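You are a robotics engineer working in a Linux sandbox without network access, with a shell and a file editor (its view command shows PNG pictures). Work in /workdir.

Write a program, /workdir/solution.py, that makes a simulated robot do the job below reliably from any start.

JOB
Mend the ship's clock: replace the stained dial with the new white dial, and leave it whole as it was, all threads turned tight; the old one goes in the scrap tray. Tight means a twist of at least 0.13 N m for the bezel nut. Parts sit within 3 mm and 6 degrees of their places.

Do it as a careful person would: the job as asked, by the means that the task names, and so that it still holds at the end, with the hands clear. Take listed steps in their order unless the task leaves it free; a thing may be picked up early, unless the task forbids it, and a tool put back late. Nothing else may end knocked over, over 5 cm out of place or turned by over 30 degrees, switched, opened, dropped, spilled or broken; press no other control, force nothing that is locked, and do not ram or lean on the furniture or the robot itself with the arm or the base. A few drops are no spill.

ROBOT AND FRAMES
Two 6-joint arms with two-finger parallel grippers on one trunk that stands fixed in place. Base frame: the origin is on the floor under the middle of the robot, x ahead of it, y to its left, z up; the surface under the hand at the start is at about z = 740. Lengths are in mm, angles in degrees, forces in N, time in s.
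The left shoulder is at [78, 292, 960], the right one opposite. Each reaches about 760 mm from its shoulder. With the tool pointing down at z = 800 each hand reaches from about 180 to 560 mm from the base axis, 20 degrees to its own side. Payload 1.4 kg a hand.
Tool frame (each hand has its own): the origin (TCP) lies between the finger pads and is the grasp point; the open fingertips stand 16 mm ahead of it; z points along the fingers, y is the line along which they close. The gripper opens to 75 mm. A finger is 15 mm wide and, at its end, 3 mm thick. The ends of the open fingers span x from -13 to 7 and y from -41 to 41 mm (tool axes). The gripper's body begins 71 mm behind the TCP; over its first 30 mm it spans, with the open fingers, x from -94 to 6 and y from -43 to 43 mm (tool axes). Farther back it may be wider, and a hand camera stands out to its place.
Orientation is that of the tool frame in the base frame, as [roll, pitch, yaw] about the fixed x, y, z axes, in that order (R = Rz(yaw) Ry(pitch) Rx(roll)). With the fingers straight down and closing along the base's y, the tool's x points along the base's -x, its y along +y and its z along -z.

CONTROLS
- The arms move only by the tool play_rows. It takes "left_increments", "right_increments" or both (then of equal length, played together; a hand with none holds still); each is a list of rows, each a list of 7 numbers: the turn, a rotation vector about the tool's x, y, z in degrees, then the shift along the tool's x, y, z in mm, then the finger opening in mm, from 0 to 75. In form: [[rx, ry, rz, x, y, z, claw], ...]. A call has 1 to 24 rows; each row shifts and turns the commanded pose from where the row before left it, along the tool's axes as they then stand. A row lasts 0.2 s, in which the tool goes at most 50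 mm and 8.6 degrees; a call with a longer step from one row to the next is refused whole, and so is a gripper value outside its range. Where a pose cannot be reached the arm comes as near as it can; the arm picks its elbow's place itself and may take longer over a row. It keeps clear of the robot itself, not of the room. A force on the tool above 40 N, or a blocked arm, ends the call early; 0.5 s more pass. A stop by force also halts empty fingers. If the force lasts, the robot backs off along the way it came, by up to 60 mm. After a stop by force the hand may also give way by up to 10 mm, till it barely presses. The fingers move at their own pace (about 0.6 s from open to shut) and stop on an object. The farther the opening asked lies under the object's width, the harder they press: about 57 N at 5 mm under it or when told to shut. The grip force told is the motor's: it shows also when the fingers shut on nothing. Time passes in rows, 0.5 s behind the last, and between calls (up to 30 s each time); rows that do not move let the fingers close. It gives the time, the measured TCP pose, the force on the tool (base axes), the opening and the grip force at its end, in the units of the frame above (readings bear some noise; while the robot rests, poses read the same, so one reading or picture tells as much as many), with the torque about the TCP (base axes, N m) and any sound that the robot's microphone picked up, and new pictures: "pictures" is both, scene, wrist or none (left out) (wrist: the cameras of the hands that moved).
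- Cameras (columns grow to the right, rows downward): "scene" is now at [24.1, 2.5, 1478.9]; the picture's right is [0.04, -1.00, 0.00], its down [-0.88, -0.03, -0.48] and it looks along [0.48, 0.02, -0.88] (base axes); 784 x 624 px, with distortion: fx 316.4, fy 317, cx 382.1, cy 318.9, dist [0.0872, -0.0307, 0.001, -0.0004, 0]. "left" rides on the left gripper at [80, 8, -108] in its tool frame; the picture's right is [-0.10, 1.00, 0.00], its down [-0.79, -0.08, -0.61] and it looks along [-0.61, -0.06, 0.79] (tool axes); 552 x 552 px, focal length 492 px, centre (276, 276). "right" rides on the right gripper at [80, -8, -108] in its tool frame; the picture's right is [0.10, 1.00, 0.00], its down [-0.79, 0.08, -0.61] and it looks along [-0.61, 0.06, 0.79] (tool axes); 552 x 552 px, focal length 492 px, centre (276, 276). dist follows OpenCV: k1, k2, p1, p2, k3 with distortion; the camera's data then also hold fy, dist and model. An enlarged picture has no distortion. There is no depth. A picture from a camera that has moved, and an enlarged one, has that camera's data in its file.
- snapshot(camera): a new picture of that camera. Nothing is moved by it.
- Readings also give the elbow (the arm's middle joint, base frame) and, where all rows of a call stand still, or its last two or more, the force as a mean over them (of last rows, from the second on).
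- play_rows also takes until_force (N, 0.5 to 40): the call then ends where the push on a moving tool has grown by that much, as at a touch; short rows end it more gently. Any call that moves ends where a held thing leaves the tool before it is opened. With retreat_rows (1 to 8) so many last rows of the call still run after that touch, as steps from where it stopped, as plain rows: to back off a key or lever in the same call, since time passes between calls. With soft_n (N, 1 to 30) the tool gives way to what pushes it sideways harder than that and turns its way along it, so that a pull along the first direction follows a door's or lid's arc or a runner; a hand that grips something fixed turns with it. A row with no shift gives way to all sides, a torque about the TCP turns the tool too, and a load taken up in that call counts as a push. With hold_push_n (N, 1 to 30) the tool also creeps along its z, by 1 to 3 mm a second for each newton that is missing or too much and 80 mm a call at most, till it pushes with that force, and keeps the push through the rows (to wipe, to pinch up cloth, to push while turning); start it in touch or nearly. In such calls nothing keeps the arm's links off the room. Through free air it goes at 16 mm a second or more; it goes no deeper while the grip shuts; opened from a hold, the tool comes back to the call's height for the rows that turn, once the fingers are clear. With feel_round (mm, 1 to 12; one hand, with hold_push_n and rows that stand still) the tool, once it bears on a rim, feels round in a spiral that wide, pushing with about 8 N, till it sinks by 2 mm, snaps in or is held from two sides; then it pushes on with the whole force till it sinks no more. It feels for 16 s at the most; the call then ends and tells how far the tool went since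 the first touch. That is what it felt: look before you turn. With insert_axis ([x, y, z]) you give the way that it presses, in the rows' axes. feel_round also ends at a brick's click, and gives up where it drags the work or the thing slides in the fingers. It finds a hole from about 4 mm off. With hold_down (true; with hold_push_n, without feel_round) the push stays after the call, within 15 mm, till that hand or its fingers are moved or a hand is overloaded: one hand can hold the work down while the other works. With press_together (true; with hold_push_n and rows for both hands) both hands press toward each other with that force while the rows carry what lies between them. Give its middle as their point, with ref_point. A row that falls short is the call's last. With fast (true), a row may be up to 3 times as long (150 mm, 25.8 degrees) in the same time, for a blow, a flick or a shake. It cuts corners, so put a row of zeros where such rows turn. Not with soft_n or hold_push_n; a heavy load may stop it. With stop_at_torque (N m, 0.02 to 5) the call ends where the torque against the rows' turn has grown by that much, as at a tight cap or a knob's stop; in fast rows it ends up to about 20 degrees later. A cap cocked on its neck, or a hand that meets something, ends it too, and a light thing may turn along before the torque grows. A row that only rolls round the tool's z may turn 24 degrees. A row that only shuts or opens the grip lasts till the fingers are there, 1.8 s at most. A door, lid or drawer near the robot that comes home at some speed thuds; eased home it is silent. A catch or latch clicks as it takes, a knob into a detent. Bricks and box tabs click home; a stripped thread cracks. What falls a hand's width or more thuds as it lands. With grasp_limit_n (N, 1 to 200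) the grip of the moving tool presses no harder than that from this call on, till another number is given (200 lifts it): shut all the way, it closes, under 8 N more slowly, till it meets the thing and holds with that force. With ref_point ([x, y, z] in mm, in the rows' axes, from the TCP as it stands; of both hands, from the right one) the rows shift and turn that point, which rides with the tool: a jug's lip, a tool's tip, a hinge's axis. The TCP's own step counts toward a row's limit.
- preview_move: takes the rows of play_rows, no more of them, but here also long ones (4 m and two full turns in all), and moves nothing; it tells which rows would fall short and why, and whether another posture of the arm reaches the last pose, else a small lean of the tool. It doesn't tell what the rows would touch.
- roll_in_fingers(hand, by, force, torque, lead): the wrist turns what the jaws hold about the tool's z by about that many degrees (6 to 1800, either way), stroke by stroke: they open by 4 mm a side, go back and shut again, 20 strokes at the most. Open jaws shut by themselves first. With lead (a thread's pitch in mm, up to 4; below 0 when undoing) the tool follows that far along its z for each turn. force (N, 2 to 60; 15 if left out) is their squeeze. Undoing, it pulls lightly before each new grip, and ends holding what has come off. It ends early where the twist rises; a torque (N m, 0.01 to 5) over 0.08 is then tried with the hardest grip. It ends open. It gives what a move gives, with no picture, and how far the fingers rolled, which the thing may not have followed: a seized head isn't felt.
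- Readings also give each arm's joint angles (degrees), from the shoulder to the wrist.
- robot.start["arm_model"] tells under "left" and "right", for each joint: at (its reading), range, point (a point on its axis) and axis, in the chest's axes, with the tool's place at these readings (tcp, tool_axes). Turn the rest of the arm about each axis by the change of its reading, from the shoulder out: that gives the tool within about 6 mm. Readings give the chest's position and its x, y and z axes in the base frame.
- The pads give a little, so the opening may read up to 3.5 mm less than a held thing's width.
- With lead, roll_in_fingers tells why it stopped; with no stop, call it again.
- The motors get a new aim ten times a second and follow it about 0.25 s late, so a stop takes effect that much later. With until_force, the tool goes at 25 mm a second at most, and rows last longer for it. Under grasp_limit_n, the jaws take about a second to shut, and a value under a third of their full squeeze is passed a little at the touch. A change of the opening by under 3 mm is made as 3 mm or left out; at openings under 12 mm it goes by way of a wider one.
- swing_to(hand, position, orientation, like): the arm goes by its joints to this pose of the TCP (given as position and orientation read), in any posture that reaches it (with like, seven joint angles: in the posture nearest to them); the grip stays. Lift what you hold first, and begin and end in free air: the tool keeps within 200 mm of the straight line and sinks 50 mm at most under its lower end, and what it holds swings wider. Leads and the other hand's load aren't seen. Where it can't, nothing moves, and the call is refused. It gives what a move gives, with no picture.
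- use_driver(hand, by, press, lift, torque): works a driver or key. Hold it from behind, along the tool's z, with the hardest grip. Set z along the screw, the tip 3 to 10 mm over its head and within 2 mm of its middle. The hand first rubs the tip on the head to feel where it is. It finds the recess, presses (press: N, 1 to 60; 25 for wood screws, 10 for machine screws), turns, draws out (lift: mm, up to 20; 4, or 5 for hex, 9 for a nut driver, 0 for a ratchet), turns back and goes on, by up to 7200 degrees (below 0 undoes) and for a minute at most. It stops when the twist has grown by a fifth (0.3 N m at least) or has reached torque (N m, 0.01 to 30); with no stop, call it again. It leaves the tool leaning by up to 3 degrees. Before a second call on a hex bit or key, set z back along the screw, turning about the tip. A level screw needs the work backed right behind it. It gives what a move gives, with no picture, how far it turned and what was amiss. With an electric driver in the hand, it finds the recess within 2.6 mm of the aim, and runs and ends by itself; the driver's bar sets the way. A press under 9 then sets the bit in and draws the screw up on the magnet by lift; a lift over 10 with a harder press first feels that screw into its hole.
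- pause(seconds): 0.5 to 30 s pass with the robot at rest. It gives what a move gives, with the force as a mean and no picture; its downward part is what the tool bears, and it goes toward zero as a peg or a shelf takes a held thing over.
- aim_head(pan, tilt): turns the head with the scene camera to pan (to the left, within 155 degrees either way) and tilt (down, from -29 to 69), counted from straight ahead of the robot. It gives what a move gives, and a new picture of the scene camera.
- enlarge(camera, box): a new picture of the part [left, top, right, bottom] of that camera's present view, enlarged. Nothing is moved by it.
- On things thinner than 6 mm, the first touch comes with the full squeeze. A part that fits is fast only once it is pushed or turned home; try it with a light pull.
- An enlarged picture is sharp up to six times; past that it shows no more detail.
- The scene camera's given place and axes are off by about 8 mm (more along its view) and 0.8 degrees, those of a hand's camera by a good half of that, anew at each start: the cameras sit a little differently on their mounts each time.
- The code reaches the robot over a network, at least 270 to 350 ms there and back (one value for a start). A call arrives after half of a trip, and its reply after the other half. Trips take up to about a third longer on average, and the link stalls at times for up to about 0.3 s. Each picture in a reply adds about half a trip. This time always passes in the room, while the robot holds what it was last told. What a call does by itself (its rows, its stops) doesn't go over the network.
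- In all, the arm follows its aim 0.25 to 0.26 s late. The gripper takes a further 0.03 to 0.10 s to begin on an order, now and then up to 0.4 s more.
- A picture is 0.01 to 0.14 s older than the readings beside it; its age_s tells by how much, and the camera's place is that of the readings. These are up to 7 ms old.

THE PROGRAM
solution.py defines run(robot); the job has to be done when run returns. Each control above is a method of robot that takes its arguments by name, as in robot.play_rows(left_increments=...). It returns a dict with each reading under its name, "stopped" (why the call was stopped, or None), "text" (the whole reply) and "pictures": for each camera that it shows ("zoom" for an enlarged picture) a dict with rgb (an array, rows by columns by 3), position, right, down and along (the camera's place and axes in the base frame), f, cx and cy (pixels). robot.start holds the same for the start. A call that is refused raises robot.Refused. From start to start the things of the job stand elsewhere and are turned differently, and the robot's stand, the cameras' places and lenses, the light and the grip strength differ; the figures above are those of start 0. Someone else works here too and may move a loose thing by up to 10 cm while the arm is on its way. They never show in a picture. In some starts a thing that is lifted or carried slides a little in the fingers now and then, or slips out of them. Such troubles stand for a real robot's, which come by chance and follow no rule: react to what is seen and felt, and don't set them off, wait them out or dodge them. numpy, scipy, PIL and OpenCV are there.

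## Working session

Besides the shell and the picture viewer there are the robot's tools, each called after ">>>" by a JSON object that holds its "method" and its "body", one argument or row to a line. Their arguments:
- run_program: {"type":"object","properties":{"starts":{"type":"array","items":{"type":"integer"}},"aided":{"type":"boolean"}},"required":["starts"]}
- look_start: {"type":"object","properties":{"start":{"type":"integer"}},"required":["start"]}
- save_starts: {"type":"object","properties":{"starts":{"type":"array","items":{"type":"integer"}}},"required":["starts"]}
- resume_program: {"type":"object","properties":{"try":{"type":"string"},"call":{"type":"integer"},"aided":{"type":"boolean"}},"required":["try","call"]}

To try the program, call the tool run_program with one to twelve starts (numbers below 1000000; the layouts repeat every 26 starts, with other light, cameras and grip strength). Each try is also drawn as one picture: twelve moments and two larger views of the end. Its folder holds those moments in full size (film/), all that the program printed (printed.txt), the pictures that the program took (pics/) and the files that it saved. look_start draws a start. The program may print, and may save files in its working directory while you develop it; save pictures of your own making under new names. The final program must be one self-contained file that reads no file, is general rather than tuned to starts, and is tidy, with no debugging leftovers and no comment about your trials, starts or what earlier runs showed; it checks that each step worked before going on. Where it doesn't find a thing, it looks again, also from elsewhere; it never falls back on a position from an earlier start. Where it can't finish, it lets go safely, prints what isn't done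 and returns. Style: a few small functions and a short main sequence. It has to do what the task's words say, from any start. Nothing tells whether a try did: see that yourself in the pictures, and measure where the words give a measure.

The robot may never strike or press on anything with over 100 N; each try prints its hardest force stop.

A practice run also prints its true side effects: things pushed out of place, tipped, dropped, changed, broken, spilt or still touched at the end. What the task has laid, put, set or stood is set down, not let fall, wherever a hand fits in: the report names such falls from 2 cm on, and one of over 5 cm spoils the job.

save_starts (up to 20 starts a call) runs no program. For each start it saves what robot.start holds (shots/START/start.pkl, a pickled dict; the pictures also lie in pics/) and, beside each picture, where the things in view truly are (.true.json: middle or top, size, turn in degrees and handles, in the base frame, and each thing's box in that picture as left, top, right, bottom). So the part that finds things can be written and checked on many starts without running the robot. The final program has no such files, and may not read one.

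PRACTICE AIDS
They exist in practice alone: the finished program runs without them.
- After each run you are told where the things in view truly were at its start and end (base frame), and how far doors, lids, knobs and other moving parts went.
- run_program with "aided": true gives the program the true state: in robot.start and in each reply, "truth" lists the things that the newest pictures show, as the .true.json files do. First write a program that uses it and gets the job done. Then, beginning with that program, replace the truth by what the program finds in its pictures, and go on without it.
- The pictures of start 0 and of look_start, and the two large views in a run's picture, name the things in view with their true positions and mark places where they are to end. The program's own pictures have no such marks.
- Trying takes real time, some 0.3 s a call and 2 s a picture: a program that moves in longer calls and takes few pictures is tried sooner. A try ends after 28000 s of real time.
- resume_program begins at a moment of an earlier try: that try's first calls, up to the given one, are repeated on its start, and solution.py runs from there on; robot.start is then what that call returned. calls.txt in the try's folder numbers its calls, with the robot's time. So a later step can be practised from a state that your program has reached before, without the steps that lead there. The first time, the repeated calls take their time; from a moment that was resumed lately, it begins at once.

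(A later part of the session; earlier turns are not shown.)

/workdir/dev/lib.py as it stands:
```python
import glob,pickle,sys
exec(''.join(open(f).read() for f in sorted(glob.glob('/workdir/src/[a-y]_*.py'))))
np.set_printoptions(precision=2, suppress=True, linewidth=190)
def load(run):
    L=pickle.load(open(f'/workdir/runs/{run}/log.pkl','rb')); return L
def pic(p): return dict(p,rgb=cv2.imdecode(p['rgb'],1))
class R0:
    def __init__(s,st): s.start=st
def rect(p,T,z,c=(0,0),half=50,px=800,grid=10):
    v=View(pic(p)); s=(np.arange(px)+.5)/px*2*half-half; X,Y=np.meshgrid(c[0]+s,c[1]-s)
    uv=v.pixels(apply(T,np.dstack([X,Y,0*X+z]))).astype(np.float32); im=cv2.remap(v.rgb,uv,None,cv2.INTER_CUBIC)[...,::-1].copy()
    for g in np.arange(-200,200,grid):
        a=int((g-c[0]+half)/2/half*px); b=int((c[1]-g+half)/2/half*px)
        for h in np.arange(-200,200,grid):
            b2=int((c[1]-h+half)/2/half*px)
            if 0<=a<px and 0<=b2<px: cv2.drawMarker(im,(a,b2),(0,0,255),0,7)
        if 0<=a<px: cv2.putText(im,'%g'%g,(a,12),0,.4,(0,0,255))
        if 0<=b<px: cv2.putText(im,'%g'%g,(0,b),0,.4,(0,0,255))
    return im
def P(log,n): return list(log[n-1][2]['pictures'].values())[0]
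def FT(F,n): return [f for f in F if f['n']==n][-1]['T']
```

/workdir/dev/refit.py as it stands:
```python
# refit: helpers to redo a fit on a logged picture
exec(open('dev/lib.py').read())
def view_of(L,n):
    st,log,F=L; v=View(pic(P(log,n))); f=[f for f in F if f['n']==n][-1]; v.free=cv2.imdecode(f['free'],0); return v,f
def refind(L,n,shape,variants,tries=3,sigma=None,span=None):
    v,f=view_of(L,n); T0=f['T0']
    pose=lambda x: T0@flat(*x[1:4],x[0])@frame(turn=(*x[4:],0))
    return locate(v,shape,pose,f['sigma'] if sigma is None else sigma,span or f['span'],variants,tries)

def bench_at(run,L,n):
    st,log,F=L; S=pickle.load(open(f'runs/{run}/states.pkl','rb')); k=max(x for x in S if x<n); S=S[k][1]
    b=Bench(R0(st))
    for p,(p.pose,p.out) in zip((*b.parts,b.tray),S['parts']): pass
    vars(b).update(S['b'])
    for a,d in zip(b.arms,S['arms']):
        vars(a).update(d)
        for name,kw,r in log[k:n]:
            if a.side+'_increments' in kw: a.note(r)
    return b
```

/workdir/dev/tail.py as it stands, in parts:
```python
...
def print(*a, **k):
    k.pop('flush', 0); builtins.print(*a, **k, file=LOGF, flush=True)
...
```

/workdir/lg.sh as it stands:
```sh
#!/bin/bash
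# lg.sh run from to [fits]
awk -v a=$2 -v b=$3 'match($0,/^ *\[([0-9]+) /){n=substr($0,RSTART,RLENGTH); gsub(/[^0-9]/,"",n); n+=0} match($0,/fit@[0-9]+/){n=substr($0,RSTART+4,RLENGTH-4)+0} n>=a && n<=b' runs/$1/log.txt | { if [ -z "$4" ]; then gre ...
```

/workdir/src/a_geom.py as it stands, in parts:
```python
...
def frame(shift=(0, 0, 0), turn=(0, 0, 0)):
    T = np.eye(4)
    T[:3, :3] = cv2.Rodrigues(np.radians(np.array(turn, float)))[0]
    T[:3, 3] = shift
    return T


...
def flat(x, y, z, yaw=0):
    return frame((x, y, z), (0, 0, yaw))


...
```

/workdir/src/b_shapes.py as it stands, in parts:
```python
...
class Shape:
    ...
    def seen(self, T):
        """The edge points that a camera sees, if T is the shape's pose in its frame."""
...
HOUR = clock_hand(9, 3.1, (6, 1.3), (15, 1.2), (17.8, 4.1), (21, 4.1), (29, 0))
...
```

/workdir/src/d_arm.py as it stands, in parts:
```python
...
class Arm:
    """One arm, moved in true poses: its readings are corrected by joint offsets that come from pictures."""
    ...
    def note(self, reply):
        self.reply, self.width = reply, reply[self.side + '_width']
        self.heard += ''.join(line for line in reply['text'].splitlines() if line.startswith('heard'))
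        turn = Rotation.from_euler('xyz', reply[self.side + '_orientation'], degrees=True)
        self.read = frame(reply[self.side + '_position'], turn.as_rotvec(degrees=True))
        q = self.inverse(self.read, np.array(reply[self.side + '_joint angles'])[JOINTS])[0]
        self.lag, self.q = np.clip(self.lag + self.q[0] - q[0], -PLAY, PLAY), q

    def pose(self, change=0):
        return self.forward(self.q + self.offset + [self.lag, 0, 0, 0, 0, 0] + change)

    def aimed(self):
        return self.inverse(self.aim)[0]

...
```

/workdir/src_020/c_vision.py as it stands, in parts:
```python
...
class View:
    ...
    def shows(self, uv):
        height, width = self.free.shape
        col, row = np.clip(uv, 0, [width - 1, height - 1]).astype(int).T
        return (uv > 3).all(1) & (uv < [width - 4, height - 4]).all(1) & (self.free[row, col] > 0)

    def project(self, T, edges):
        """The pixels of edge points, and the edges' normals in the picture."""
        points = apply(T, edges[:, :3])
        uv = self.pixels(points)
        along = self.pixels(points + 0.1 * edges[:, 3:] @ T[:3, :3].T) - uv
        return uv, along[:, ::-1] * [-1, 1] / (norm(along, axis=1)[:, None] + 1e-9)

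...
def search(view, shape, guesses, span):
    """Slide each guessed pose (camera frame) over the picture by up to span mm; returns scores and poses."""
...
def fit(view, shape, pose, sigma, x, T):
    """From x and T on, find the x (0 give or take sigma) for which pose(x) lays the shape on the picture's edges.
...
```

```bash
cd /workdir; cat > dev/rel.py <<'E'
import sys,pickle,glob,numpy as np
np.set_printoptions(precision=1,suppress=True,linewidth=200)
for d in sorted(glob.glob('runs/02*')):
    st,log=pickle.load(open(d+'/log.pkl','rb'))[:2]
    for i,(name,k,r) in enumerate(log):
        if 'snap' in r['text'] and name=='play_rows':
            side=next(x.split('_')[0] for x in k if 'increments' in x)
            out=[]
            for l in log[i-1:i+3]:
                if l[0]=='play_rows' and side+'_increments' in l[1]:
                    R=np.array(l[1][side+'_increments']); out.append('%d:%.0f z%.1f F%.0f%s'%(len(R),-R[:,5].sum(),l[2][side+'_position'][2]-r[side+'_position'][2],l[2][side+'_force'][2],' POP' if 'pop' in l[2]['text'] else ''))
            print(d[5:],i+1,' | '.join(out))
E
python dev/rel.py; for s in 8 6 1 4 17; do echo == $s; awk '/STEP 4/,/STEP 6/' runs/021_start$s/log.txt | grep -E "lift rows|heard|take " | sed -E 's/ +/ /g; s/ [0-9]+s [0-9]+r\]/]/' | cut -c1-120; done
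```

```text
020_start0 230 4:-8 z1.4 F13 | 4:-8 z0.0 F18 | 7:33 z1.1 F0 | 4:22 z17.3 F-1
020_start0 258 4:-8 z0.9 F10 | 4:-8 z0.0 F14 | 7:27 z0.5 F1 | 4:22 z17.0 F-1
020_start11 148 2:-0 z-21.5 F-9 | 11:3 z0.0 F-1 | 6:55 z60.7 F-0
020_start11 278 4:-8 z1.4 F16 | 4:-8 z0.0 F19 | 8:35 z1.0 F1 | 4:22 z17.8 F-0
020_start11 310 4:-8 z1.1 F11 | 4:-8 z0.0 F14 | 7:25 z-3.2 F-0 | 4:18 z12.0 F-0
020_start16 308 4:-8 z1.3 F17 | 4:-8 z0.0 F19 | 9:57 z-1.4 F1 | 4:20 z9.3 F-1
020_start16 354 4:-8 z0.9 F15 | 4:-8 z0.0 F14 | 8:39 z-1.1 F0 | 4:20 z12.9 F-0
020_start3 268 4:-8 z1.2 F8 | 4:-8 z0.0 F10 | 6:23 z0.0 F1 | 4:21 z11.4 F-2
020_start3 418 4:-8 z0.8 F23 | 4:-8 z0.0 F26 | 10:66 z-2.1 F-0 | 4:19 z9.9 F-2
020_start6 282 4:-8 z1.1 F13 | 4:-8 z0.0 F15 | 8:39 z0.2 F2 | 4:21 z15.4 F-2
020_start6 347 4:-8 z0.0 F12 | 6:12 z-2.8 F1 | 4:18 z10.4 F-0
021_start1 256 4:-8 z1.4 F16 | 4:-8 z0.0 F20 | 9:55 z1.9 F0 | 4:23 z15.6 F-1
021_start17 318 4:-8 z1.6 F23 | 4:-8 z0.0 F27 | 21:93 z7.2 F-5 | 18:7 z7.7 F-7
021_start17 378 4:-8 z0.7 F20 | 4:-8 z0.0 F22 | 10:63 z10.2 F2 POP | 5:30 z29.0 F0
021_start17 433 4:-8 z1.5 F24 | 4:-8 z0.0 F28 | 21:95 z19.3 F-1 POP | 15:-45 z-19.6 F1
021_start17 473 4:-8 z1.6 F8 | 4:-8 z0.0 F10 | 7:25 z1.6 F0 | 4:22 z19.8 F0
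021_start4 278 4:-8 z1.3 F18 | 4:-8 z0.0 F21 | 9:50 z2.3 F0 | 4:23 z20.6 F-1
021_start4 314 4:-8 z1.5 F18 | 4:-8 z0.0 F20 | 9:49 z2.1 F0 | 4:23 z20.5 F-1
021_start6 291 4:-8 z1.4 F15 | 4:-8 z0.0 F17 | 9:50 z2.2 F-0 | 4:23 z19.0 F-1
021_start6 339 4:-8 z1.4 F7 | 4:-8 z0.0 F11 | 5:12 z-1.1 F3 | 4:20 z12.3 F-0
021_start8 244 4:-8 z1.8 F17 | 4:-8 z0.0 F20 | 8:39 z1.1 F2 | 4:22 z16.1 F-1
021_start8 296 4:-8 z1.2 F20 | 4:-8 z0.0 F21 | 8:45 z0.4 F1 | 4:21 z14.9 F0
== 8
[125] take minute hand rel[ 0.07 0.41 -0.01 -0. -0. -0. ] h=-0.0 tip [372.27 88.35 59.67] head -37.0 z [-0.68 -0.56] aim
[126] lift rows 6 [-1.36 0.81 0.91 0.11 0.59 0.04] h=0.9 F [-2.1, 1.4, -10.0]
 [127 play_rows] heard: pop
[127] lift rows 17 [-1.81 1.21 25.26 -0.17 0.12 -0.26] h=25.3 F [-0.7, 0.6, -0.3]
[143] take hour hand rel[ 0.1 -0.57 -0.21 -0. 0. 0. ] h=-0.2 tip [372.89 87.45 45.35] head -82.2 z [0.28 0.15] aim-read 
[144] lift rows 8 [ 0.23 1.41 1.29 0.49 0.08 -0.08] h=1.3 F [-0.9, 1.1, -9.8]
[145] lift rows 17 [-0.03 2.48 1.61 1.14 0.39 -0.18] h=1.6 F [1.3, 0.2, -10.0]
 [146 play_rows] heard: pop
[146] lift rows 17 [ 2.53 1.73 27.83 0.48 -0.02 -0.38] h=27.8 F [-0.4, -0.5, -0.3]
== 6
[162] take minute hand rel[ 0.03 -0.16 0. -0. -0. -0. ] h=0.0 tip [261.98 97.86 60.15] head -56.7 z [-0.14 0.19] aim-rea
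 [163 play_rows] heard: pop
[163] lift rows 6 [-1.54 -0.64 16.77 -0.21 0.57 -0.12] h=16.8 F [-0.4, 0.9, -1.4]
[179] take hour hand rel[-0.06 0.35 1.28 0. -0. 0. ] h=1.3 tip [263.14 100.83 46.88] head 57.7 z [-0.19 0.16] aim-read [
 [180 play_rows] heard: pop
[180] lift rows 7 [-0.02 0.4 17.3 -0.1 0.59 0.16] h=17.3 F [4.4, 7.8, -1.4]
[181] lift rows 20 [-1.3 0.74 36.83 0.11 0.53 0.1 ] h=36.8 F [-1.0, -0.9, -0.5]
== 1
[135] take minute hand rel[ 0.04 -0.25 -0. 0. -0. -0. ] h=-0.0 tip [487.9 64.39 56. ] head -71.2 z [ 2.89 -7.57] aim-rea
[136] lift rows 5 [-0.58 -0.86 0.33 -0.81 0.69 -0.08] h=0.3 F [-10.5, 4.9, -7.4]
[137] lift rows 17 [-0.85 -0.77 1.1 -0.93 0.88 -0.26] h=1.1 F [-0.7, 0.0, -8.2]
[138] lift rows 17 [-1.09 -0.71 1.37 -1.06 1.07 -0.33] h=1.4 F [2.7, -1.1, -8.1]
 [139 play_rows] heard: pop
[139] lift rows 17 [ 0.6 -0.08 32.35 -0.21 0.06 0.19] h=32.4 F [-1.4, 1.4, -0.8]
[154] take hour hand rel[ 0.06 -0.34 0.69 0. 0. 0. ] h=0.7 tip [489.12 63.87 46.34] head -135.9 z [-0.18 -0.23] aim-read
 [155 play_rows] heard: pop
[155] lift rows 8 [-0.8 0.28 16.9 0.44 0.38 0.12] h=16.9 F [-0.5, 0.6, -1.5]
[156] lift rows 20 [ 0.05 -1.57 37.72 0.16 0.23 0.17] h=37.7 F [-1.4, 1.6, 0.0]
== 4
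[126] take minute hand rel[ 0.01 0.09 -0. 0. 0. -0. ] h=-0.0 tip [325.47 -8.78 59.3 ] head 70.7 z [-0.25 -0.28] aim-read
 [127 play_rows] heard: pop
[127] lift rows 7 [-2.6 1.15 18.82 -0.07 0.21 0.15] h=18.8 F [0.4, -0.4, -1.5]
[142] take hour hand rel[-0.03 0.15 0.52 -0. 0. 0. ] h=0.5 tip [326.08 -7.28 46.15] head 25.6 z [ 0.3 -0.19] aim-read [ 
 [143 play_rows] heard: pop
[143] lift rows 8 [ 1.05 0.35 16.18 -0.41 0.54 0.14] h=16.2 F [1.6, 0.8, -1.4]
[144] lift rows 20 [ 1.69 0.38 37.62 -0.02 0.1 0.1 ] h=37.6 F [-0.9, -1.6, 0.2]
== 17
[146] take minute hand rel[ 0.04 -0.22 0. -0. -0. 0. ] h=0.0 tip [483.19 93.42 61.02] head -99.5 z [-0.08 0.21] aim-read
 [147 play_rows] heard: pop
[147] lift rows 6 [ 0.84 2.31 16.63 0.33 -0.14 0.12] h=16.7 F [2.7, -1.9, -0.6]
[162] take hour hand rel[ 0.08 -0.44 0.9 -0. -0. 0. ] h=0.9 tip [485.04 93.51 46.65] head 15.8 z [0.78 0.48] aim-read [-
[163] lift rows 7 [-1.37 0.24 3.19 0.46 0.89 0.02] h=3.2 F [3.5, -2.1, -5.5]
 [164 play_rows] heard: pop
[164] lift rows 17 [ 0.9 -0.77 25.31 0.02 -0.11 0.21] h=25.4 F [2.4, -0.4, -0.9]
```

```bash
cd /workdir; cat > dev/aim.py <<'E'
exec(open('dev/lib.py').read())
run,a,b=sys.argv[1],int(sys.argv[2]),int(sys.argv[3])
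st,log,F=load(run); A={h:Arm(R0(st),h) for h in ('left','right')}
np.set_printoptions(precision=1)
for n,(name,k,r) in enumerate(log[:b],1):
    for h,arm in A.items():
        if h+'_increments' in k:
            for row in k[h+'_increments']: arm.aim=arm.aim@frame(row[3:6],row[:3])
            arm.note(r)
            if r['stopped'] or 'out of reach' in r['text']: arm.aim=arm.read
            if n>=a: print(n,h[0],len(k[h+'_increments']),'t%.1f'%r['time_s'],'read',arm.read[:3,3],'aim-read',arm.aim[:3,3]-arm.read[:3,3],'dq',arm.aimed()-arm.q,'F',r[h+'_force'],'w',arm.width,arm.heard[7:]); 
            arm.heard=''
E
python dev/aim.py 021_start17 308 328; python dev/aim.py 021_start17 376 380;  python dev/aim.py 021_start17 430 436
```

```text
309 l 4 t761.8 read [485.1  77.5 806.4] aim-read [-0.2  2.3 -8.1] dq [-0.1  0.1  1.7 -2.   0.2 -0.1] F [3.2, -1.4, 5.2] w 10.9 
310 l 4 t763.4 read [484.8  77.3 805.7] aim-read [  0.1   2.5 -15.4] dq [-0.2  0.8  2.2 -3.1  0.3 -0.1] F [1.5, -0.4, 6.9] w 10.9 
311 l 4 t765.0 read [485.1  77.7 805.1] aim-read [ -0.2   2.1 -22.8] dq [-0.1  1.6  2.5 -4.1  0.3  0.1] F [1.6, -1.1, 10.3] w 10.9 
312 l 4 t766.6 read [484.2  76.1 804.3] aim-read [  0.7   3.7 -30. ] dq [-0.3  2.2  2.9 -5.2  0.3  0.3] F [-2.0, 1.7, 11.4] w 10.9 
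313 l 4 t768.2 read [485.   77.  803.9] aim-read [ -0.1   2.8 -37.6] dq [-0.2  3.1  3.2 -6.1  0.3  0.3] F [0.0, -0.1, 15.1] w 10.9 
314 l 4 t769.8 read [485.1  76.8 803.3] aim-read [ -0.2   3.  -45. ] dq [-0.2  3.8  3.6 -7.3  0.3  0.3] F [0.4, -0.1, 17.0] w 10.9 
315 l 4 t771.4 read [485.   76.9 802.7] aim-read [ -0.1   2.9 -52.4] dq [-0.2  4.8  3.5 -8.   0.3  0.3] F [-1.8, 1.8, 20.0] w 10.9 
316 l 4 t773.0 read [485.1  76.8 801.8] aim-read [ -0.2   3.  -59.5] dq [-0.2  5.6  3.7 -9.   0.3  0.3] F [-4.6, 1.6, 21.1] w 10.9 
317 l 4 t774.7 read [485.1  76.8 801.2] aim-read [ -0.2   3.  -66.9] dq [ -0.2   6.4   3.9 -10.    0.4   0.5] F [-5.7, 3.2, 23.0] w 10.9 
318 l 4 t776.3 read [484.9  76.6 799.6] aim-read [  0.    3.2 -73.3] dq [ -0.2   7.2   4.  -11.    0.4   0.6] F [-6.7, 4.2, 26.6] w 10.9 snap
319 l 21 t781.3 read [483.4  76.3 806.8] aim-read [ 1.6  0.1 14.6] dq [-0.1 -1.7 -0.2  0.9 -0.1 -0.1] F [-3.6, 2.2, -5.1] w 10.9 
320 l 18 t785.7 read [483.2  76.7 807.3] aim-read [ 1.9 -0.4 21.5] dq [-0.1 -2.6 -0.1  1.1 -0.3 -0.4] F [-0.8, 1.0, -6.9] w 10.9 
321 l 17 t790.0 read [483.1  76.2 807.3] aim-read [ 2.   0.1 22.1] dq [-0.2 -2.6 -0.2  1.4 -0.2 -0.4] F [0.3, -0.2, -6.9] w 10.9 
322 l 17 t794.2 read [483.6  77.9 807. ] aim-read [ 1.5 -1.6 22.4] dq [ 0.  -2.7 -0.1  1.2 -0.2 -0.3] F [-7.2, 3.5, -7.4] w 10.9 
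323 l 17 t798.4 read [483.6  76.7 807.7] aim-read [ 1.5 -0.4 21.4] dq [-0.1 -2.5 -0.3  1.5 -0.2 -0.4] F [3.3, -1.5, -6.6] w 10.9 
324 l 17 t802.7 read [483.7  76.7 807.7] aim-read [ 1.4 -0.4 22. ] dq [-0.1 -2.7 -0.1  1.3 -0.2 -0.6] F [2.6, -1.0, -6.2] w 10.9 
325 l 17 t807.0 read [483.4  76.2 807.6] aim-read [ 1.7  0.1 22.2] dq [-0.1 -2.7 -0.1  1.3 -0.2 -0.4] F [1.3, -0.8, -6.2] w 10.9 
326 l 17 t811.2 read [483.2  76.8 807.5] aim-read [ 1.9 -0.5 22.2] dq [-0.1 -2.7 -0.2  1.3 -0.1 -0.5] F [-0.1, 0.8, -7.8] w 10.9 
327 l 17 t815.5 read [483.4  76.5 807.8] aim-read [ 1.7 -0.2 21.8] dq [-0.1 -2.6 -0.1  1.3 -0.2 -0.5] F [2.3, -0.2, -6.9] w 10.9 
328 l 8 t817.9 read [484.1  76.  805.5] aim-read [ 0.7  0.5 -5.9] dq [-0.1 -0.4  2.2 -2.7 -0.2 -0.4] F [6.0, -3.1, 4.1] w 10.9 
376 l 4 t917.1 read [483.3  77.1 800.2] aim-read [ -1.4   4.2 -50.5] dq [-0.2  4.2  4.  -7.7  0.7  0. ] F [-0.2, 0.4, 16.5] w 10.9 
377 l 4 t918.8 read [483.1  76.7 799. ] aim-read [ -1.2   4.6 -57.3] dq [-0.2  5.   4.  -8.5  0.7  0. ] F [-1.3, 1.0, 19.8] w 10.9 
378 l 4 t920.3 read [483.3  76.5 798.3] aim-read [ -1.4   4.8 -64.6] dq [-0.2  5.7  4.4 -9.7  0.8  0. ] F [-2.0, 2.6, 22.0] w 10.9 snap
379 l 10 t923.4 read [486.8  73.2 808.5] aim-read [ -3.7   2.9 -11.2] dq [-0.2  0.7  1.3 -1.  -0.2 -0.3] F [-3.4, 2.0, 1.5] w 23.1 pop
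380 l 5 t925.2 read [489.7  72.4 827.3] aim-read [-2.   1.8  1. ] dq [-0.1 -0.8  1.3 -0.5 -0.2 -0.3] F [-1.5, 0.5, 0.1] w 23.1 
430 l 4 t1024.6 read [484.2  77.2 810.3] aim-read [ -4.    3.1 -53.2] dq [-0.4  4.7  4.  -7.6 -1.1 -1. ] F [-1.5, -1.4, 20.1] w 11.2 
431 l 4 t1026.2 read [484.2  76.9 809.4] aim-read [ -4.    3.4 -60.3] dq [-0.5  5.4  4.3 -8.7 -1.2 -1. ] F [-1.3, -0.9, 22.2] w 11.2 
432 l 4 t1027.8 read [484.2  77.1 809. ] aim-read [ -4.    3.2 -67.9] dq [-0.5  6.4  4.3 -9.6 -1.3 -1.1] F [-4.2, 1.1, 24.0] w 11.2 
433 l 4 t1029.4 read [483.8  76.9 807.5] aim-read [ -3.6   3.4 -74.4] dq [ -0.7   7.2   4.4 -10.5  -1.7  -1.3] F [-5.9, 1.5, 27.6] w 11.2 snap, snap
434 l 21 t1034.4 read [488.1  72.8 826.8] aim-read [-3.5  5.1  2.4] dq [-0.3 -1.4  2.1 -0.5  0.1  0.2] F [-0.2, 0.3, -0.6] w 11.2 pop
435 l 15 t1038.3 read [336.8 -63.2 787.9] aim-read [-2.4  5.4 -1.8] dq [-0.2 -1.1  2.5 -1.3 -0.1 -0.3] F [-0.1, -1.1, 1.2] w 11.2 
436 l 12 t1041.5 read [336.6 -63.  757.1] aim-read [ -2.3   5.2 -10.3] dq [-0.2  0.   2.6 -2.5 -0.1 -0.3] F [-1.7, 2.3, 4.8] w 11.2 
```

```bash
cd /workdir; W=150 ./lg.sh 021_start17 241 262 1 | grep fit | grep -v "n=[0-9][0-9][0-9][0-9]"; cat ov.py | head -30; python ov.py 021_start17 3 400 246 249 253 r246 r249 r253
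```

```text
 fit@241 q=0.69 n=101 [-2.96 -0.11 -0.07 0. -0.23 -0.35]
 fit@243 q=0.66 n=100 [-0.14 -0. -0.02 0. -0.13 -0.07]
 fit@244 q=0.81 n=675 [0.16 0.03 0.02 0.09 0.03 -0.06 -0.15 0.21 -0.37]
 fit@246 q=0.69 n=101 [0.17 -0.01 -0.04 0. -0.06 -0.12]
 fit@247 q=0.81 n=658 [0.04 0. 0.02 0.03 -0.03 -0.01 -0.04 -0.02 -0.11]
 fit@249 q=0.72 n=89 [-8.18 0.26 -0.05 0. -0.2 -0.28]
 fit@250 q=0.81 n=646 [0.02 0.01 -0.01 0. 0. -0.03 -0.03 0.02 -0.04]
 fit@253 q=0.84 n=83 [-28.55 -0.09 -0.04 -0. -0.32 0.01]
 fit@254 q=0.76 n=610 [0.01 -0. -0. 0.05 -0.05 0. 0.05 -0.11 -0.03]
 fit@254 q=0.76 n=610 [0.09 -0.19 -0.11 0.02 -0.05 0. 0.06 -0.13 -0. ]
 fit@257 q=0.83 n=87 [28.27 -0.06 0.01 -0. 0.12 0.37]
 fit@258 q=0.72 n=604 [-0.01 -0. 0.02 -0.04 -0.02 0.01 -0.01 -0.02 0. ]
 fit@258 q=0.72 n=604 [-0.06 0.09 0.33 -0.02 -0. -0.02 -0.04 -0.03 -0. ]
 fit@261 q=0.79 n=103 [8.71 -0. -0.02 -0. -0.09 -0.06]
 fit@262 q=0.72 n=585 [-0.01 -0.01 0.01 0. 0.03 -0. -0.08 -0.01 0.01]
 fit@262 q=0.72 n=585 [-0.02 -0.12 0.21 0. 0.04 -0.03 -0.11 -0. 0. ]
import sys,pickle,cv2,numpy as np
# ov.py run cols size n1 n2 ... : pictures of calls (with fit overlays); 'a-b' ranges; prefix r = raw
st,log,F=pickle.load(open(f'runs/{sys.argv[1]}/log.pkl','rb')); cols,sz=int(sys.argv[2]),int(sys.argv[3]); ims=[]
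for a in sys.argv[4:]:
    raw=a[0]=='r'; a=a.lstrip('r'); ns=range(int(a.split('-')[0]),int(a.split('-')[-1])+1)
    for n in ns:
        if n>len(log): continue
        for c,p in log[n-1][2]['pictures'].items():
            im=cv2.imdecode(p['rgb'],1)[...,::-1].copy(); k=sz/max(im.shape[:2]); im=cv2.resize(im,None,fx=k,fy=k,interpolation=cv2.INTER_AREA if k<1 else cv2.INTER_CUBIC); t=str(n)
            for j,f in enumerate([f for f in F if f['n']==n and not raw]):
                t+=' q%.2f'%f['q']
                for u,o in zip((f['uv']+.5)*k-.5,f['ok']):
                    if abs(u).max()<3000: cv2.circle(im,tuple(int(x*16) for x in u),14 if o else 8,[(255,0,255),(0,0,255),(255,255,0)][j%3] if o else (128,128,128),-1,cv2.LINE_AA,4)
            c=np.zeros((sz,sz,3),np.uint8); c[:im.shape[0],:im.shape[1]]=im; cv2.putText(c,t,(5,18),0,.55,(0,0,255),2); ims.append(c)
cols=min(cols,len(ims))
while len(ims)%cols: ims.append(ims[0]*0)
cv2.imwrite('tmp/a.png',np.vstack([np.hstack(ims[i:i+cols]) for i in range(0,len(ims),cols)]))
```

View /workdir/tmp/a.png

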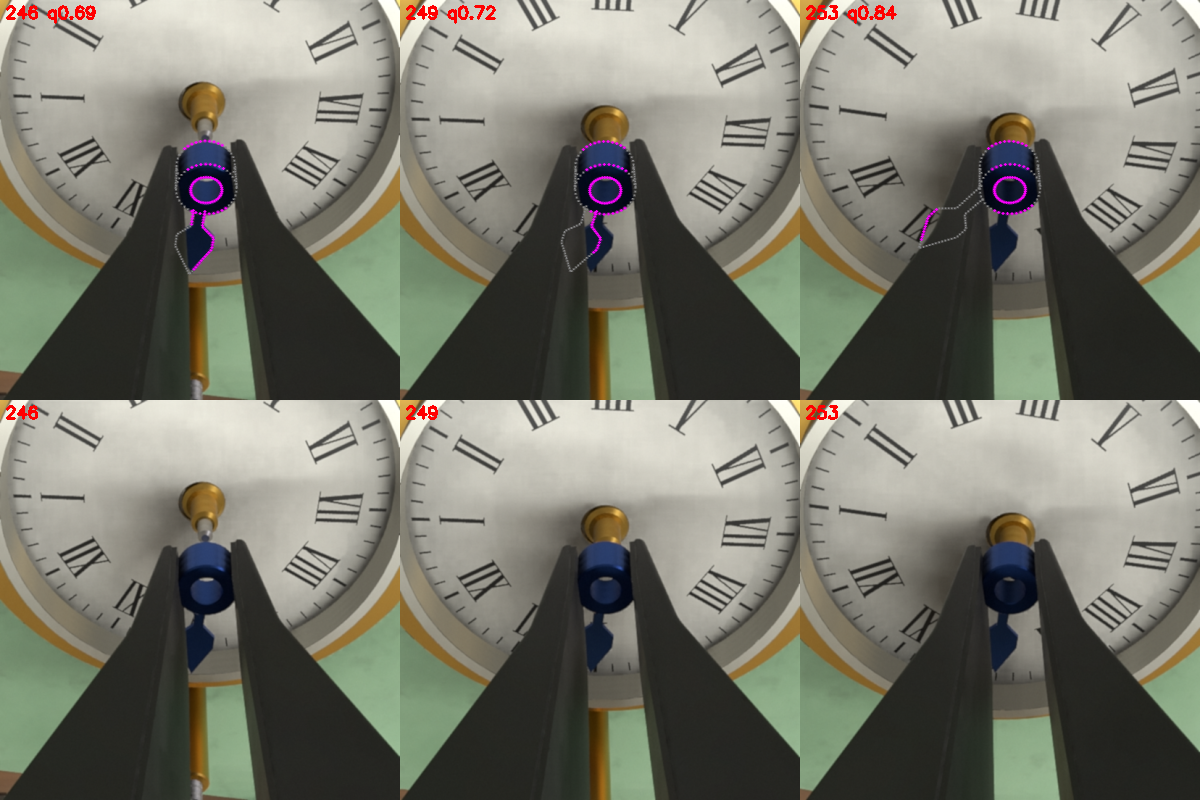

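```bash
cd /workdir; cat crop.py; python crop.py 130 520 021_start17:246 021_start17:300 021_start4:263 021_start8:230 021_start1:240 021_start6:275 2>&1 | tail -3; for s in 1 4 6 8 17; do echo $s; awk '/STEP 8/,/STEP 10/' runs/021_start$s/log.txt | grep -E "fit@.* n=[0-9]{2,3} \[[^]]*\]" | awk 'NF<=11' | awk '{printf "%s %s %s %s%s; ", $1,$2,$3,$4,($4=="["?$5:"")}' | cut -c1-900; echo; done
```

```text
import sys,pickle,cv2,numpy as np
# crop.py half size run:n ... : crops around the fit
h,sz=int(sys.argv[1]),int(sys.argv[2]); ims=[]; L={}
for a in sys.argv[3:]:
    run,n=a.split(':'); n=int(n)
    if run not in L: L[run]=pickle.load(open(f'runs/{run}/log.pkl','rb'))
    st,log,F=L[run]; p=list(log[n-1][2]['pictures'].values())[0]; im=cv2.imdecode(p['rgb'],1)[...,::-1]
    f=[f for f in F if f['n']==n][-1]; c=f['T']@[0,0,6,1]; u=c[:2]/c[2]*p['f']+[p['cx'],p['cy']]; k=sz/(2*h*p['f']/c[2])
    M=np.array([[k,0,sz/2-k*u[0]],[0,k,sz/2-k*u[1]]]); im=cv2.warpAffine(im,M,(sz,sz),flags=cv2.INTER_CUBIC)
    im=(255*(im/255.)**0.55).astype(np.uint8)
    for q,o in zip(f['uv'],f['ok']):
        if o: cv2.circle(im,tuple(int(x*16) for x in M@[*q,1]),16,(255,0,255),-1,cv2.LINE_AA,4)
    cv2.putText(im,a,(5,18),0,.55,(0,0,255),2); ims.append(im)
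while len(ims)%3: ims.append(ims[0]*0)
cv2.imwrite('tmp/a.png',np.vstack([np.hstack(ims[i:i+3]) for i in range(0,len(ims),3)]))
1
fit@224 q=0.91 n=192 [0.23; fit@226 q=0.76 n=192 [0.01; fit@232 q=0.85 n=140 [-0.65; fit@234 q=0.67 n=139 [-0.19; fit@237 q=0.65 n=140 [-0.85; fit@240 q=0.66 n=140 [0.98; fit@244 q=0.68 n=139 [-0.34; fit@248 q=0.70 n=139 [-0.2; fit@260 q=0.69 n=191 [-0.1; fit@262 q=0.88 n=202 [-0.14; fit@264 q=0.87 n=202 [-0.17; fit@270 q=0.87 n=126 [1.45; fit@272 q=0.82 n=123 [-0.24; fit@275 q=0.80 n=127 [0.16; fit@278 q=0.91 n=128 [0.25; fit@282 q=0.89 n=146 [1.6; fit@302 q=0.80 n=212 [0.91; fit@305 q=0.93 n=202 [1.59; fit@307 q=0.88 n=201 [-0.34; fit@313 q=0.85 n=110 [-0.96; fit@315 q=0.81 n=113 [-0.; fit@318 q=0.85 n=114 [-0.; fit@321 q=0.90 n=115 [0.19; fit@325 q=0.80 n=117 [0.44; fit@345 q=0.81 n=213 [0.36; fit@348 q=0.94 n=200 [1.37; fit@350 q=0.91 n=201 [-0.43; fit@356 q=0.81 n=115 [-0.73; fit@358 q=0.81 n=115 [-0.08; fit@361 q=0.86 n=116 [0.3; fit@364 q=0.86 n=116 [0.04; fit@368 q=0.88 n=116 [0.

4
fit@229 q=0.91 n=183 [-0.32; fit@231 q=0.77 n=181 [0.12; fit@237 q=0.83 n=101 [-0.71; fit@239 q=0.83 n=86 [-9.86; fit@242 q=0.81 n=101 [9.61; fit@245 q=0.86 n=101 [0.07; fit@249 q=0.81 n=100 [-0.14; fit@253 q=0.83 n=100 [0.08; fit@257 q=0.74 n=103 [1.24; fit@260 q=0.97 n=103 [-0.03; fit@263 q=0.87 n=101 [-1.53; fit@267 q=0.90 n=100 [0.09; fit@271 q=0.74 n=100 [0.24; fit@282 q=0.73 n=182 [0.52; fit@284 q=0.92 n=212 [0.07; fit@286 q=0.90 n=212 [-0.27; fit@292 q=0.84 n=161 [-2.64; fit@294 q=0.79 n=161 [-0.29; fit@297 q=0.77 n=161 [-0.05; fit@300 q=0.77 n=162 [0.92; fit@304 q=0.72 n=161 [-0.74; fit@308 q=0.78 n=161 [1.11; fit@318 q=0.88 n=212 [-0.31; 

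6
fit@259 q=0.86 n=182 [-0.28; fit@261 q=0.81 n=180 [-0.13; fit@267 q=0.83 n=119 [-0.76; fit@269 q=0.77 n=117 [0.95; fit@272 q=0.80 n=117 [-0.25; fit@275 q=0.86 n=96 [11.61; fit@279 q=0.83 n=116 [-11.6; fit@283 q=0.81 n=118 [-0.74; fit@295 q=0.83 n=180 [-0.54; fit@298 q=0.93 n=204 [0.25; fit@300 q=0.91 n=204 [0.08; fit@306 q=0.88 n=150 [0.86; fit@308 q=0.96 n=149 [0.13; fit@311 q=0.96 n=149 [-0.1; fit@314 q=0.91 n=150 [0.24; fit@318 q=0.93 n=150 [0.2; fit@322 q=0.94 n=150 [0.18; fit@326 q=0.95 n=149 [0.02; fit@329 q=0.97 n=149 [0.16; fit@332 q=0.89 n=149 [0.26; fit@336 q=0.92 n=150 [0.63; fit@343 q=0.88 n=203 [1.3; 

8
fit@214 q=0.95 n=192 [-0.72; fit@216 q=0.83 n=192 [0.14; fit@222 q=0.93 n=142 [3.5; fit@224 q=0.79 n=140 [0.22; fit@227 q=0.81 n=140 [0.13; fit@230 q=0.75 n=140 [0.13; fit@234 q=0.81 n=140 [0.11; fit@238 q=0.71 n=139 [0.14; fit@248 q=0.78 n=192 [0.15; fit@251 q=0.93 n=205 [-0.13; fit@253 q=0.91 n=204 [-0.14; fit@259 q=0.91 n=83 [-1.12; fit@261 q=0.92 n=83 [0.14; fit@264 q=0.90 n=83 [-0.05; fit@267 q=0.91 n=83 [-0.21; fit@271 q=0.90 n=82 [-0.01; fit@275 q=0.89 n=83 [0.14; fit@279 q=0.91 n=83 [0.12; fit@282 q=0.91 n=82 [-0.05; fit@285 q=0.89 n=84 [-0.1; fit@289 q=0.88 n=84 [0.2; fit@300 q=0.91 n=204 [-0.1; 

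17
fit@232 q=0.88 n=182 [0.28; fit@234 q=0.81 n=180 [0.16; fit@241 q=0.69 n=101 [-2.96; fit@243 q=0.66 n=100 [-0.14; fit@246 q=0.69 n=101 [0.17; fit@249 q=0.72 n=89 [-8.18; fit@253 q=0.84 n=83 [-28.55; fit@257 q=0.83 n=87 [28.27; fit@261 q=0.79 n=103 [8.71; fit@280 q=0.92 n=182 [0.41; fit@282 q=0.89 n=180 [-0.1; fit@284 q=0.80 n=176 [-0.14; fit@291 q=0.68 n=98 [-2.81; fit@293 q=0.70 n=99 [-0.07; fit@296 q=0.68 n=98 [0.07; fit@299 q=0.69 n=99 [0.21; fit@303 q=0.68 n=98 [0.44; fit@307 q=0.57 n=99 [0.53; fit@331 q=0.98 n=108 [2.14; fit@335 q=0.76 n=187 [-0.55; fit@349 q=0.74 n=98 [-2.29; fit@351 q=0.70 n=98 [0.19; fit@354 q=0.68 n=88 [-8.19; fit@357 q=0.82 n=101 [7.64; fit@361 q=0.77 n=101 [0.48; fit@365 q=0.71 n=102 [-0.05; fit@369 q=0.58 n=99 [-1.16; fit@382 q=0.73 n=180 [0.19; fit@384 q=0.92 n=204 [-0.02; fit@386 q=0.86 n=203 [-0.1; fit@392 q=0.69 n=141 [1.45; fit@394 q=0.65 n=137 [0.06; fi
```

View /workdir/tmp/a.png

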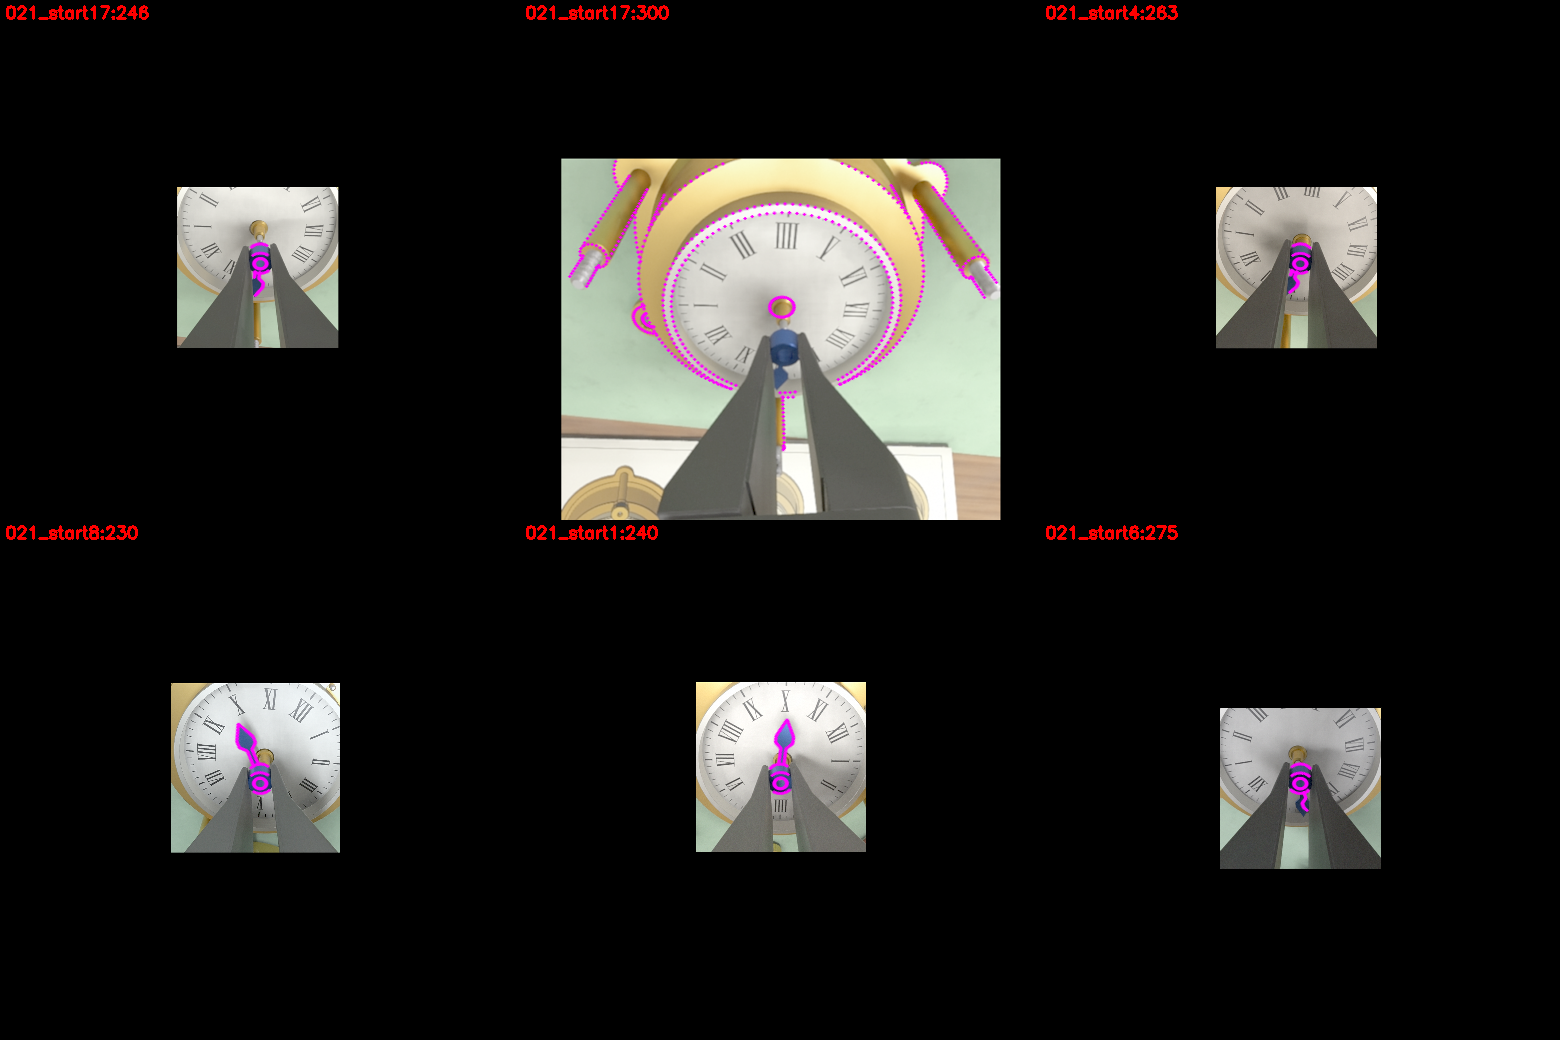

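```bash
cd /workdir; cat > dev/t3.py <<'E'
exec(open('dev/refit.py').read())
import re
def fits(v,shape,pose,sigma,span,variants,tries):
    starts=[np.pad(np.array(x,float),(0,len(sigma)-len(x))) for x in variants]
    found=sorted(zip(search(v,shape,[pose(x) for x in starts],span),starts),key=lambda i:-i[0][0]); out=[]
    for (sc,T),x0 in found[:tries]:
        q,x=fit(v,shape,pose,sigma,x0,T); T=pose(x); n=v.shows(v.project(T,shape.seen(T))[0]).sum(); out.append((x[0],q,n,sc))
    return out
for run,ns in (('021_start17',(241,243,246,249,253,257,261,291,307,349,351,354,357,361,369)),('021_start4',(237,239,242,245)),('021_start6',(272,275,279))):
    L=load(run)
    for n in ns:
        v,f=view_of(L,n); T0=f['T0']; pose=lambda x: T0@flat(*x[1:4],x[0])@frame(turn=(*x[4:],0))
        print(run[4:],n,' | '.join('%.0f q%.2f m%.0f s%.2f'%(a,q,q*k,s) for a,q,k,s in fits(v,HOUR,pose,f['sigma'],6,[(a,) for a in range(-30,31,5)],5)))
E
python dev/t3.py; python crop.py 28 520 021_start17:246 021_start17:307 021_start4:239 021_start8:230 021_start1:240 021_start6:275
```

```text
start17 241 -3 q0.69 m70 s0.55 | -3 q0.69 m70 s0.54 | -3 q0.69 m70 s0.48 | -12 q0.64 m56 s0.48 | -12 q0.64 m56 s0.48
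start17 243 -0 q0.66 m66 s0.58 | 2 q0.58 m60 s0.52 | -7 q0.54 m48 s0.50 | -9 q0.57 m50 s0.50 | -0 q0.66 m66 s0.49
start17 246 0 q0.69 m70 s0.57 | 0 q0.69 m70 s0.51 | -6 q0.50 m45 s0.50 | -10 q0.54 m46 s0.50 | 0 q0.69 m70 s0.49
start17 249 -0 q0.68 m70 s0.57 | 2 q0.66 m70 s0.51 | -4 q0.66 m60 s0.50 | -8 q0.72 m64 s0.49 | -0 q0.68 m70 s0.49
start17 253 8 q0.83 m85 s0.56 | 8 q0.83 m85 s0.51 | -29 q0.84 m69 s0.51 | 1 q0.78 m70 s0.49 | -26 q0.87 m68 s0.48
start17 257 28 q0.83 m72 s0.48 | 1 q0.83 m69 s0.47 | -10 q0.75 m73 s0.47 | -1 q0.79 m69 s0.47 | -1 q0.79 m69 s0.47
start17 261 9 q0.79 m81 s0.57 | 8 q0.78 m78 s0.51 | 1 q0.66 m59 s0.49 | 1 q0.65 m58 s0.48 | 26 q0.53 m58 s0.48
start17 291 -3 q0.68 m66 s0.53 | -3 q0.67 m65 s0.51 | -12 q0.58 m50 s0.45 | -12 q0.58 m50 s0.45 | -3 q0.66 m65 s0.45
start17 307 1 q0.57 m56 s0.55 | 1 q0.55 m55 s0.50 | -7 q0.46 m41 s0.49 | 1 q0.56 m55 s0.48 | -8 q0.47 m42 s0.48
start17 349 -2 q0.74 m72 s0.55 | -2 q0.73 m71 s0.53 | -11 q0.71 m62 s0.49 | 8 q0.60 m72 s0.49 | -11 q0.71 m62 s0.48
start17 351 0 q0.70 m68 s0.57 | 2 q0.62 m65 s0.51 | -6 q0.61 m55 s0.49 | -8 q0.67 m58 s0.49 | -9 q0.70 m60 s0.48
start17 354 -0 q0.63 m62 s0.57 | 2 q0.56 m58 s0.50 | -4 q0.55 m50 s0.49 | -8 q0.68 m59 s0.49 | -0 q0.63 m62 s0.48
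start17 357 8 q0.81 m82 s0.54 | 8 q0.82 m83 s0.53 | -1 q0.68 m61 s0.49 | -2 q0.68 m60 s0.48 | -1 q0.68 m61 s0.48
start17 361 0 q0.77 m77 s0.55 | 0 q0.77 m78 s0.51 | -3 q0.58 m54 s0.48 | -8 q0.60 m52 s0.47 | 0 q0.77 m77 s0.47
start17 369 1 q0.58 m58 s0.55 | 3 q0.53 m55 s0.49 | -1 q0.58 m58 s0.48 | -7 q0.50 m45 s0.47 | 1 q0.57 m57 s0.47
start4 237 -1 q0.83 m84 s0.57 | -1 q0.83 m84 s0.51 | -9 q0.60 m53 s0.49 | -1 q0.83 m84 s0.49 | -9 q0.60 m53 s0.48
start4 239 -0 q0.74 m74 s0.59 | -5 q0.67 m62 s0.52 | 1 q0.73 m75 s0.52 | -10 q0.83 m72 s0.51 | -0 q0.74 m74 s0.50
start4 242 10 q0.81 m81 s0.58 | 10 q0.81 m81 s0.52 | 0 q0.80 m71 s0.52 | 11 q0.78 m81 s0.50 | -2 q0.78 m64 s0.50
start4 245 0 q0.86 m87 s0.58 | 0 q0.86 m87 s0.51 | 0 q0.86 m87 s0.51 | -9 q0.81 m72 s0.50 | 0 q0.86 m87 s0.49
start6 272 -0 q0.80 m94 s0.60 | -0 q0.80 m94 s0.54 | 6 q0.70 m74 s0.51 | 9 q0.75 m75 s0.51 | -10 q0.65 m80 s0.50
start6 275 -0 q0.80 m94 s0.60 | -0 q0.80 m94 s0.53 | 5 q0.76 m82 s0.52 | 12 q0.86 m82 s0.52 | 14 q0.83 m76 s0.50
start6 279 -12 q0.83 m96 s0.57 | -12 q0.83 m96 s0.56 | -21 q0.67 m84 s0.53 | -3 q0.77 m77 s0.50 | -24 q0.70 m84 s0.50
```

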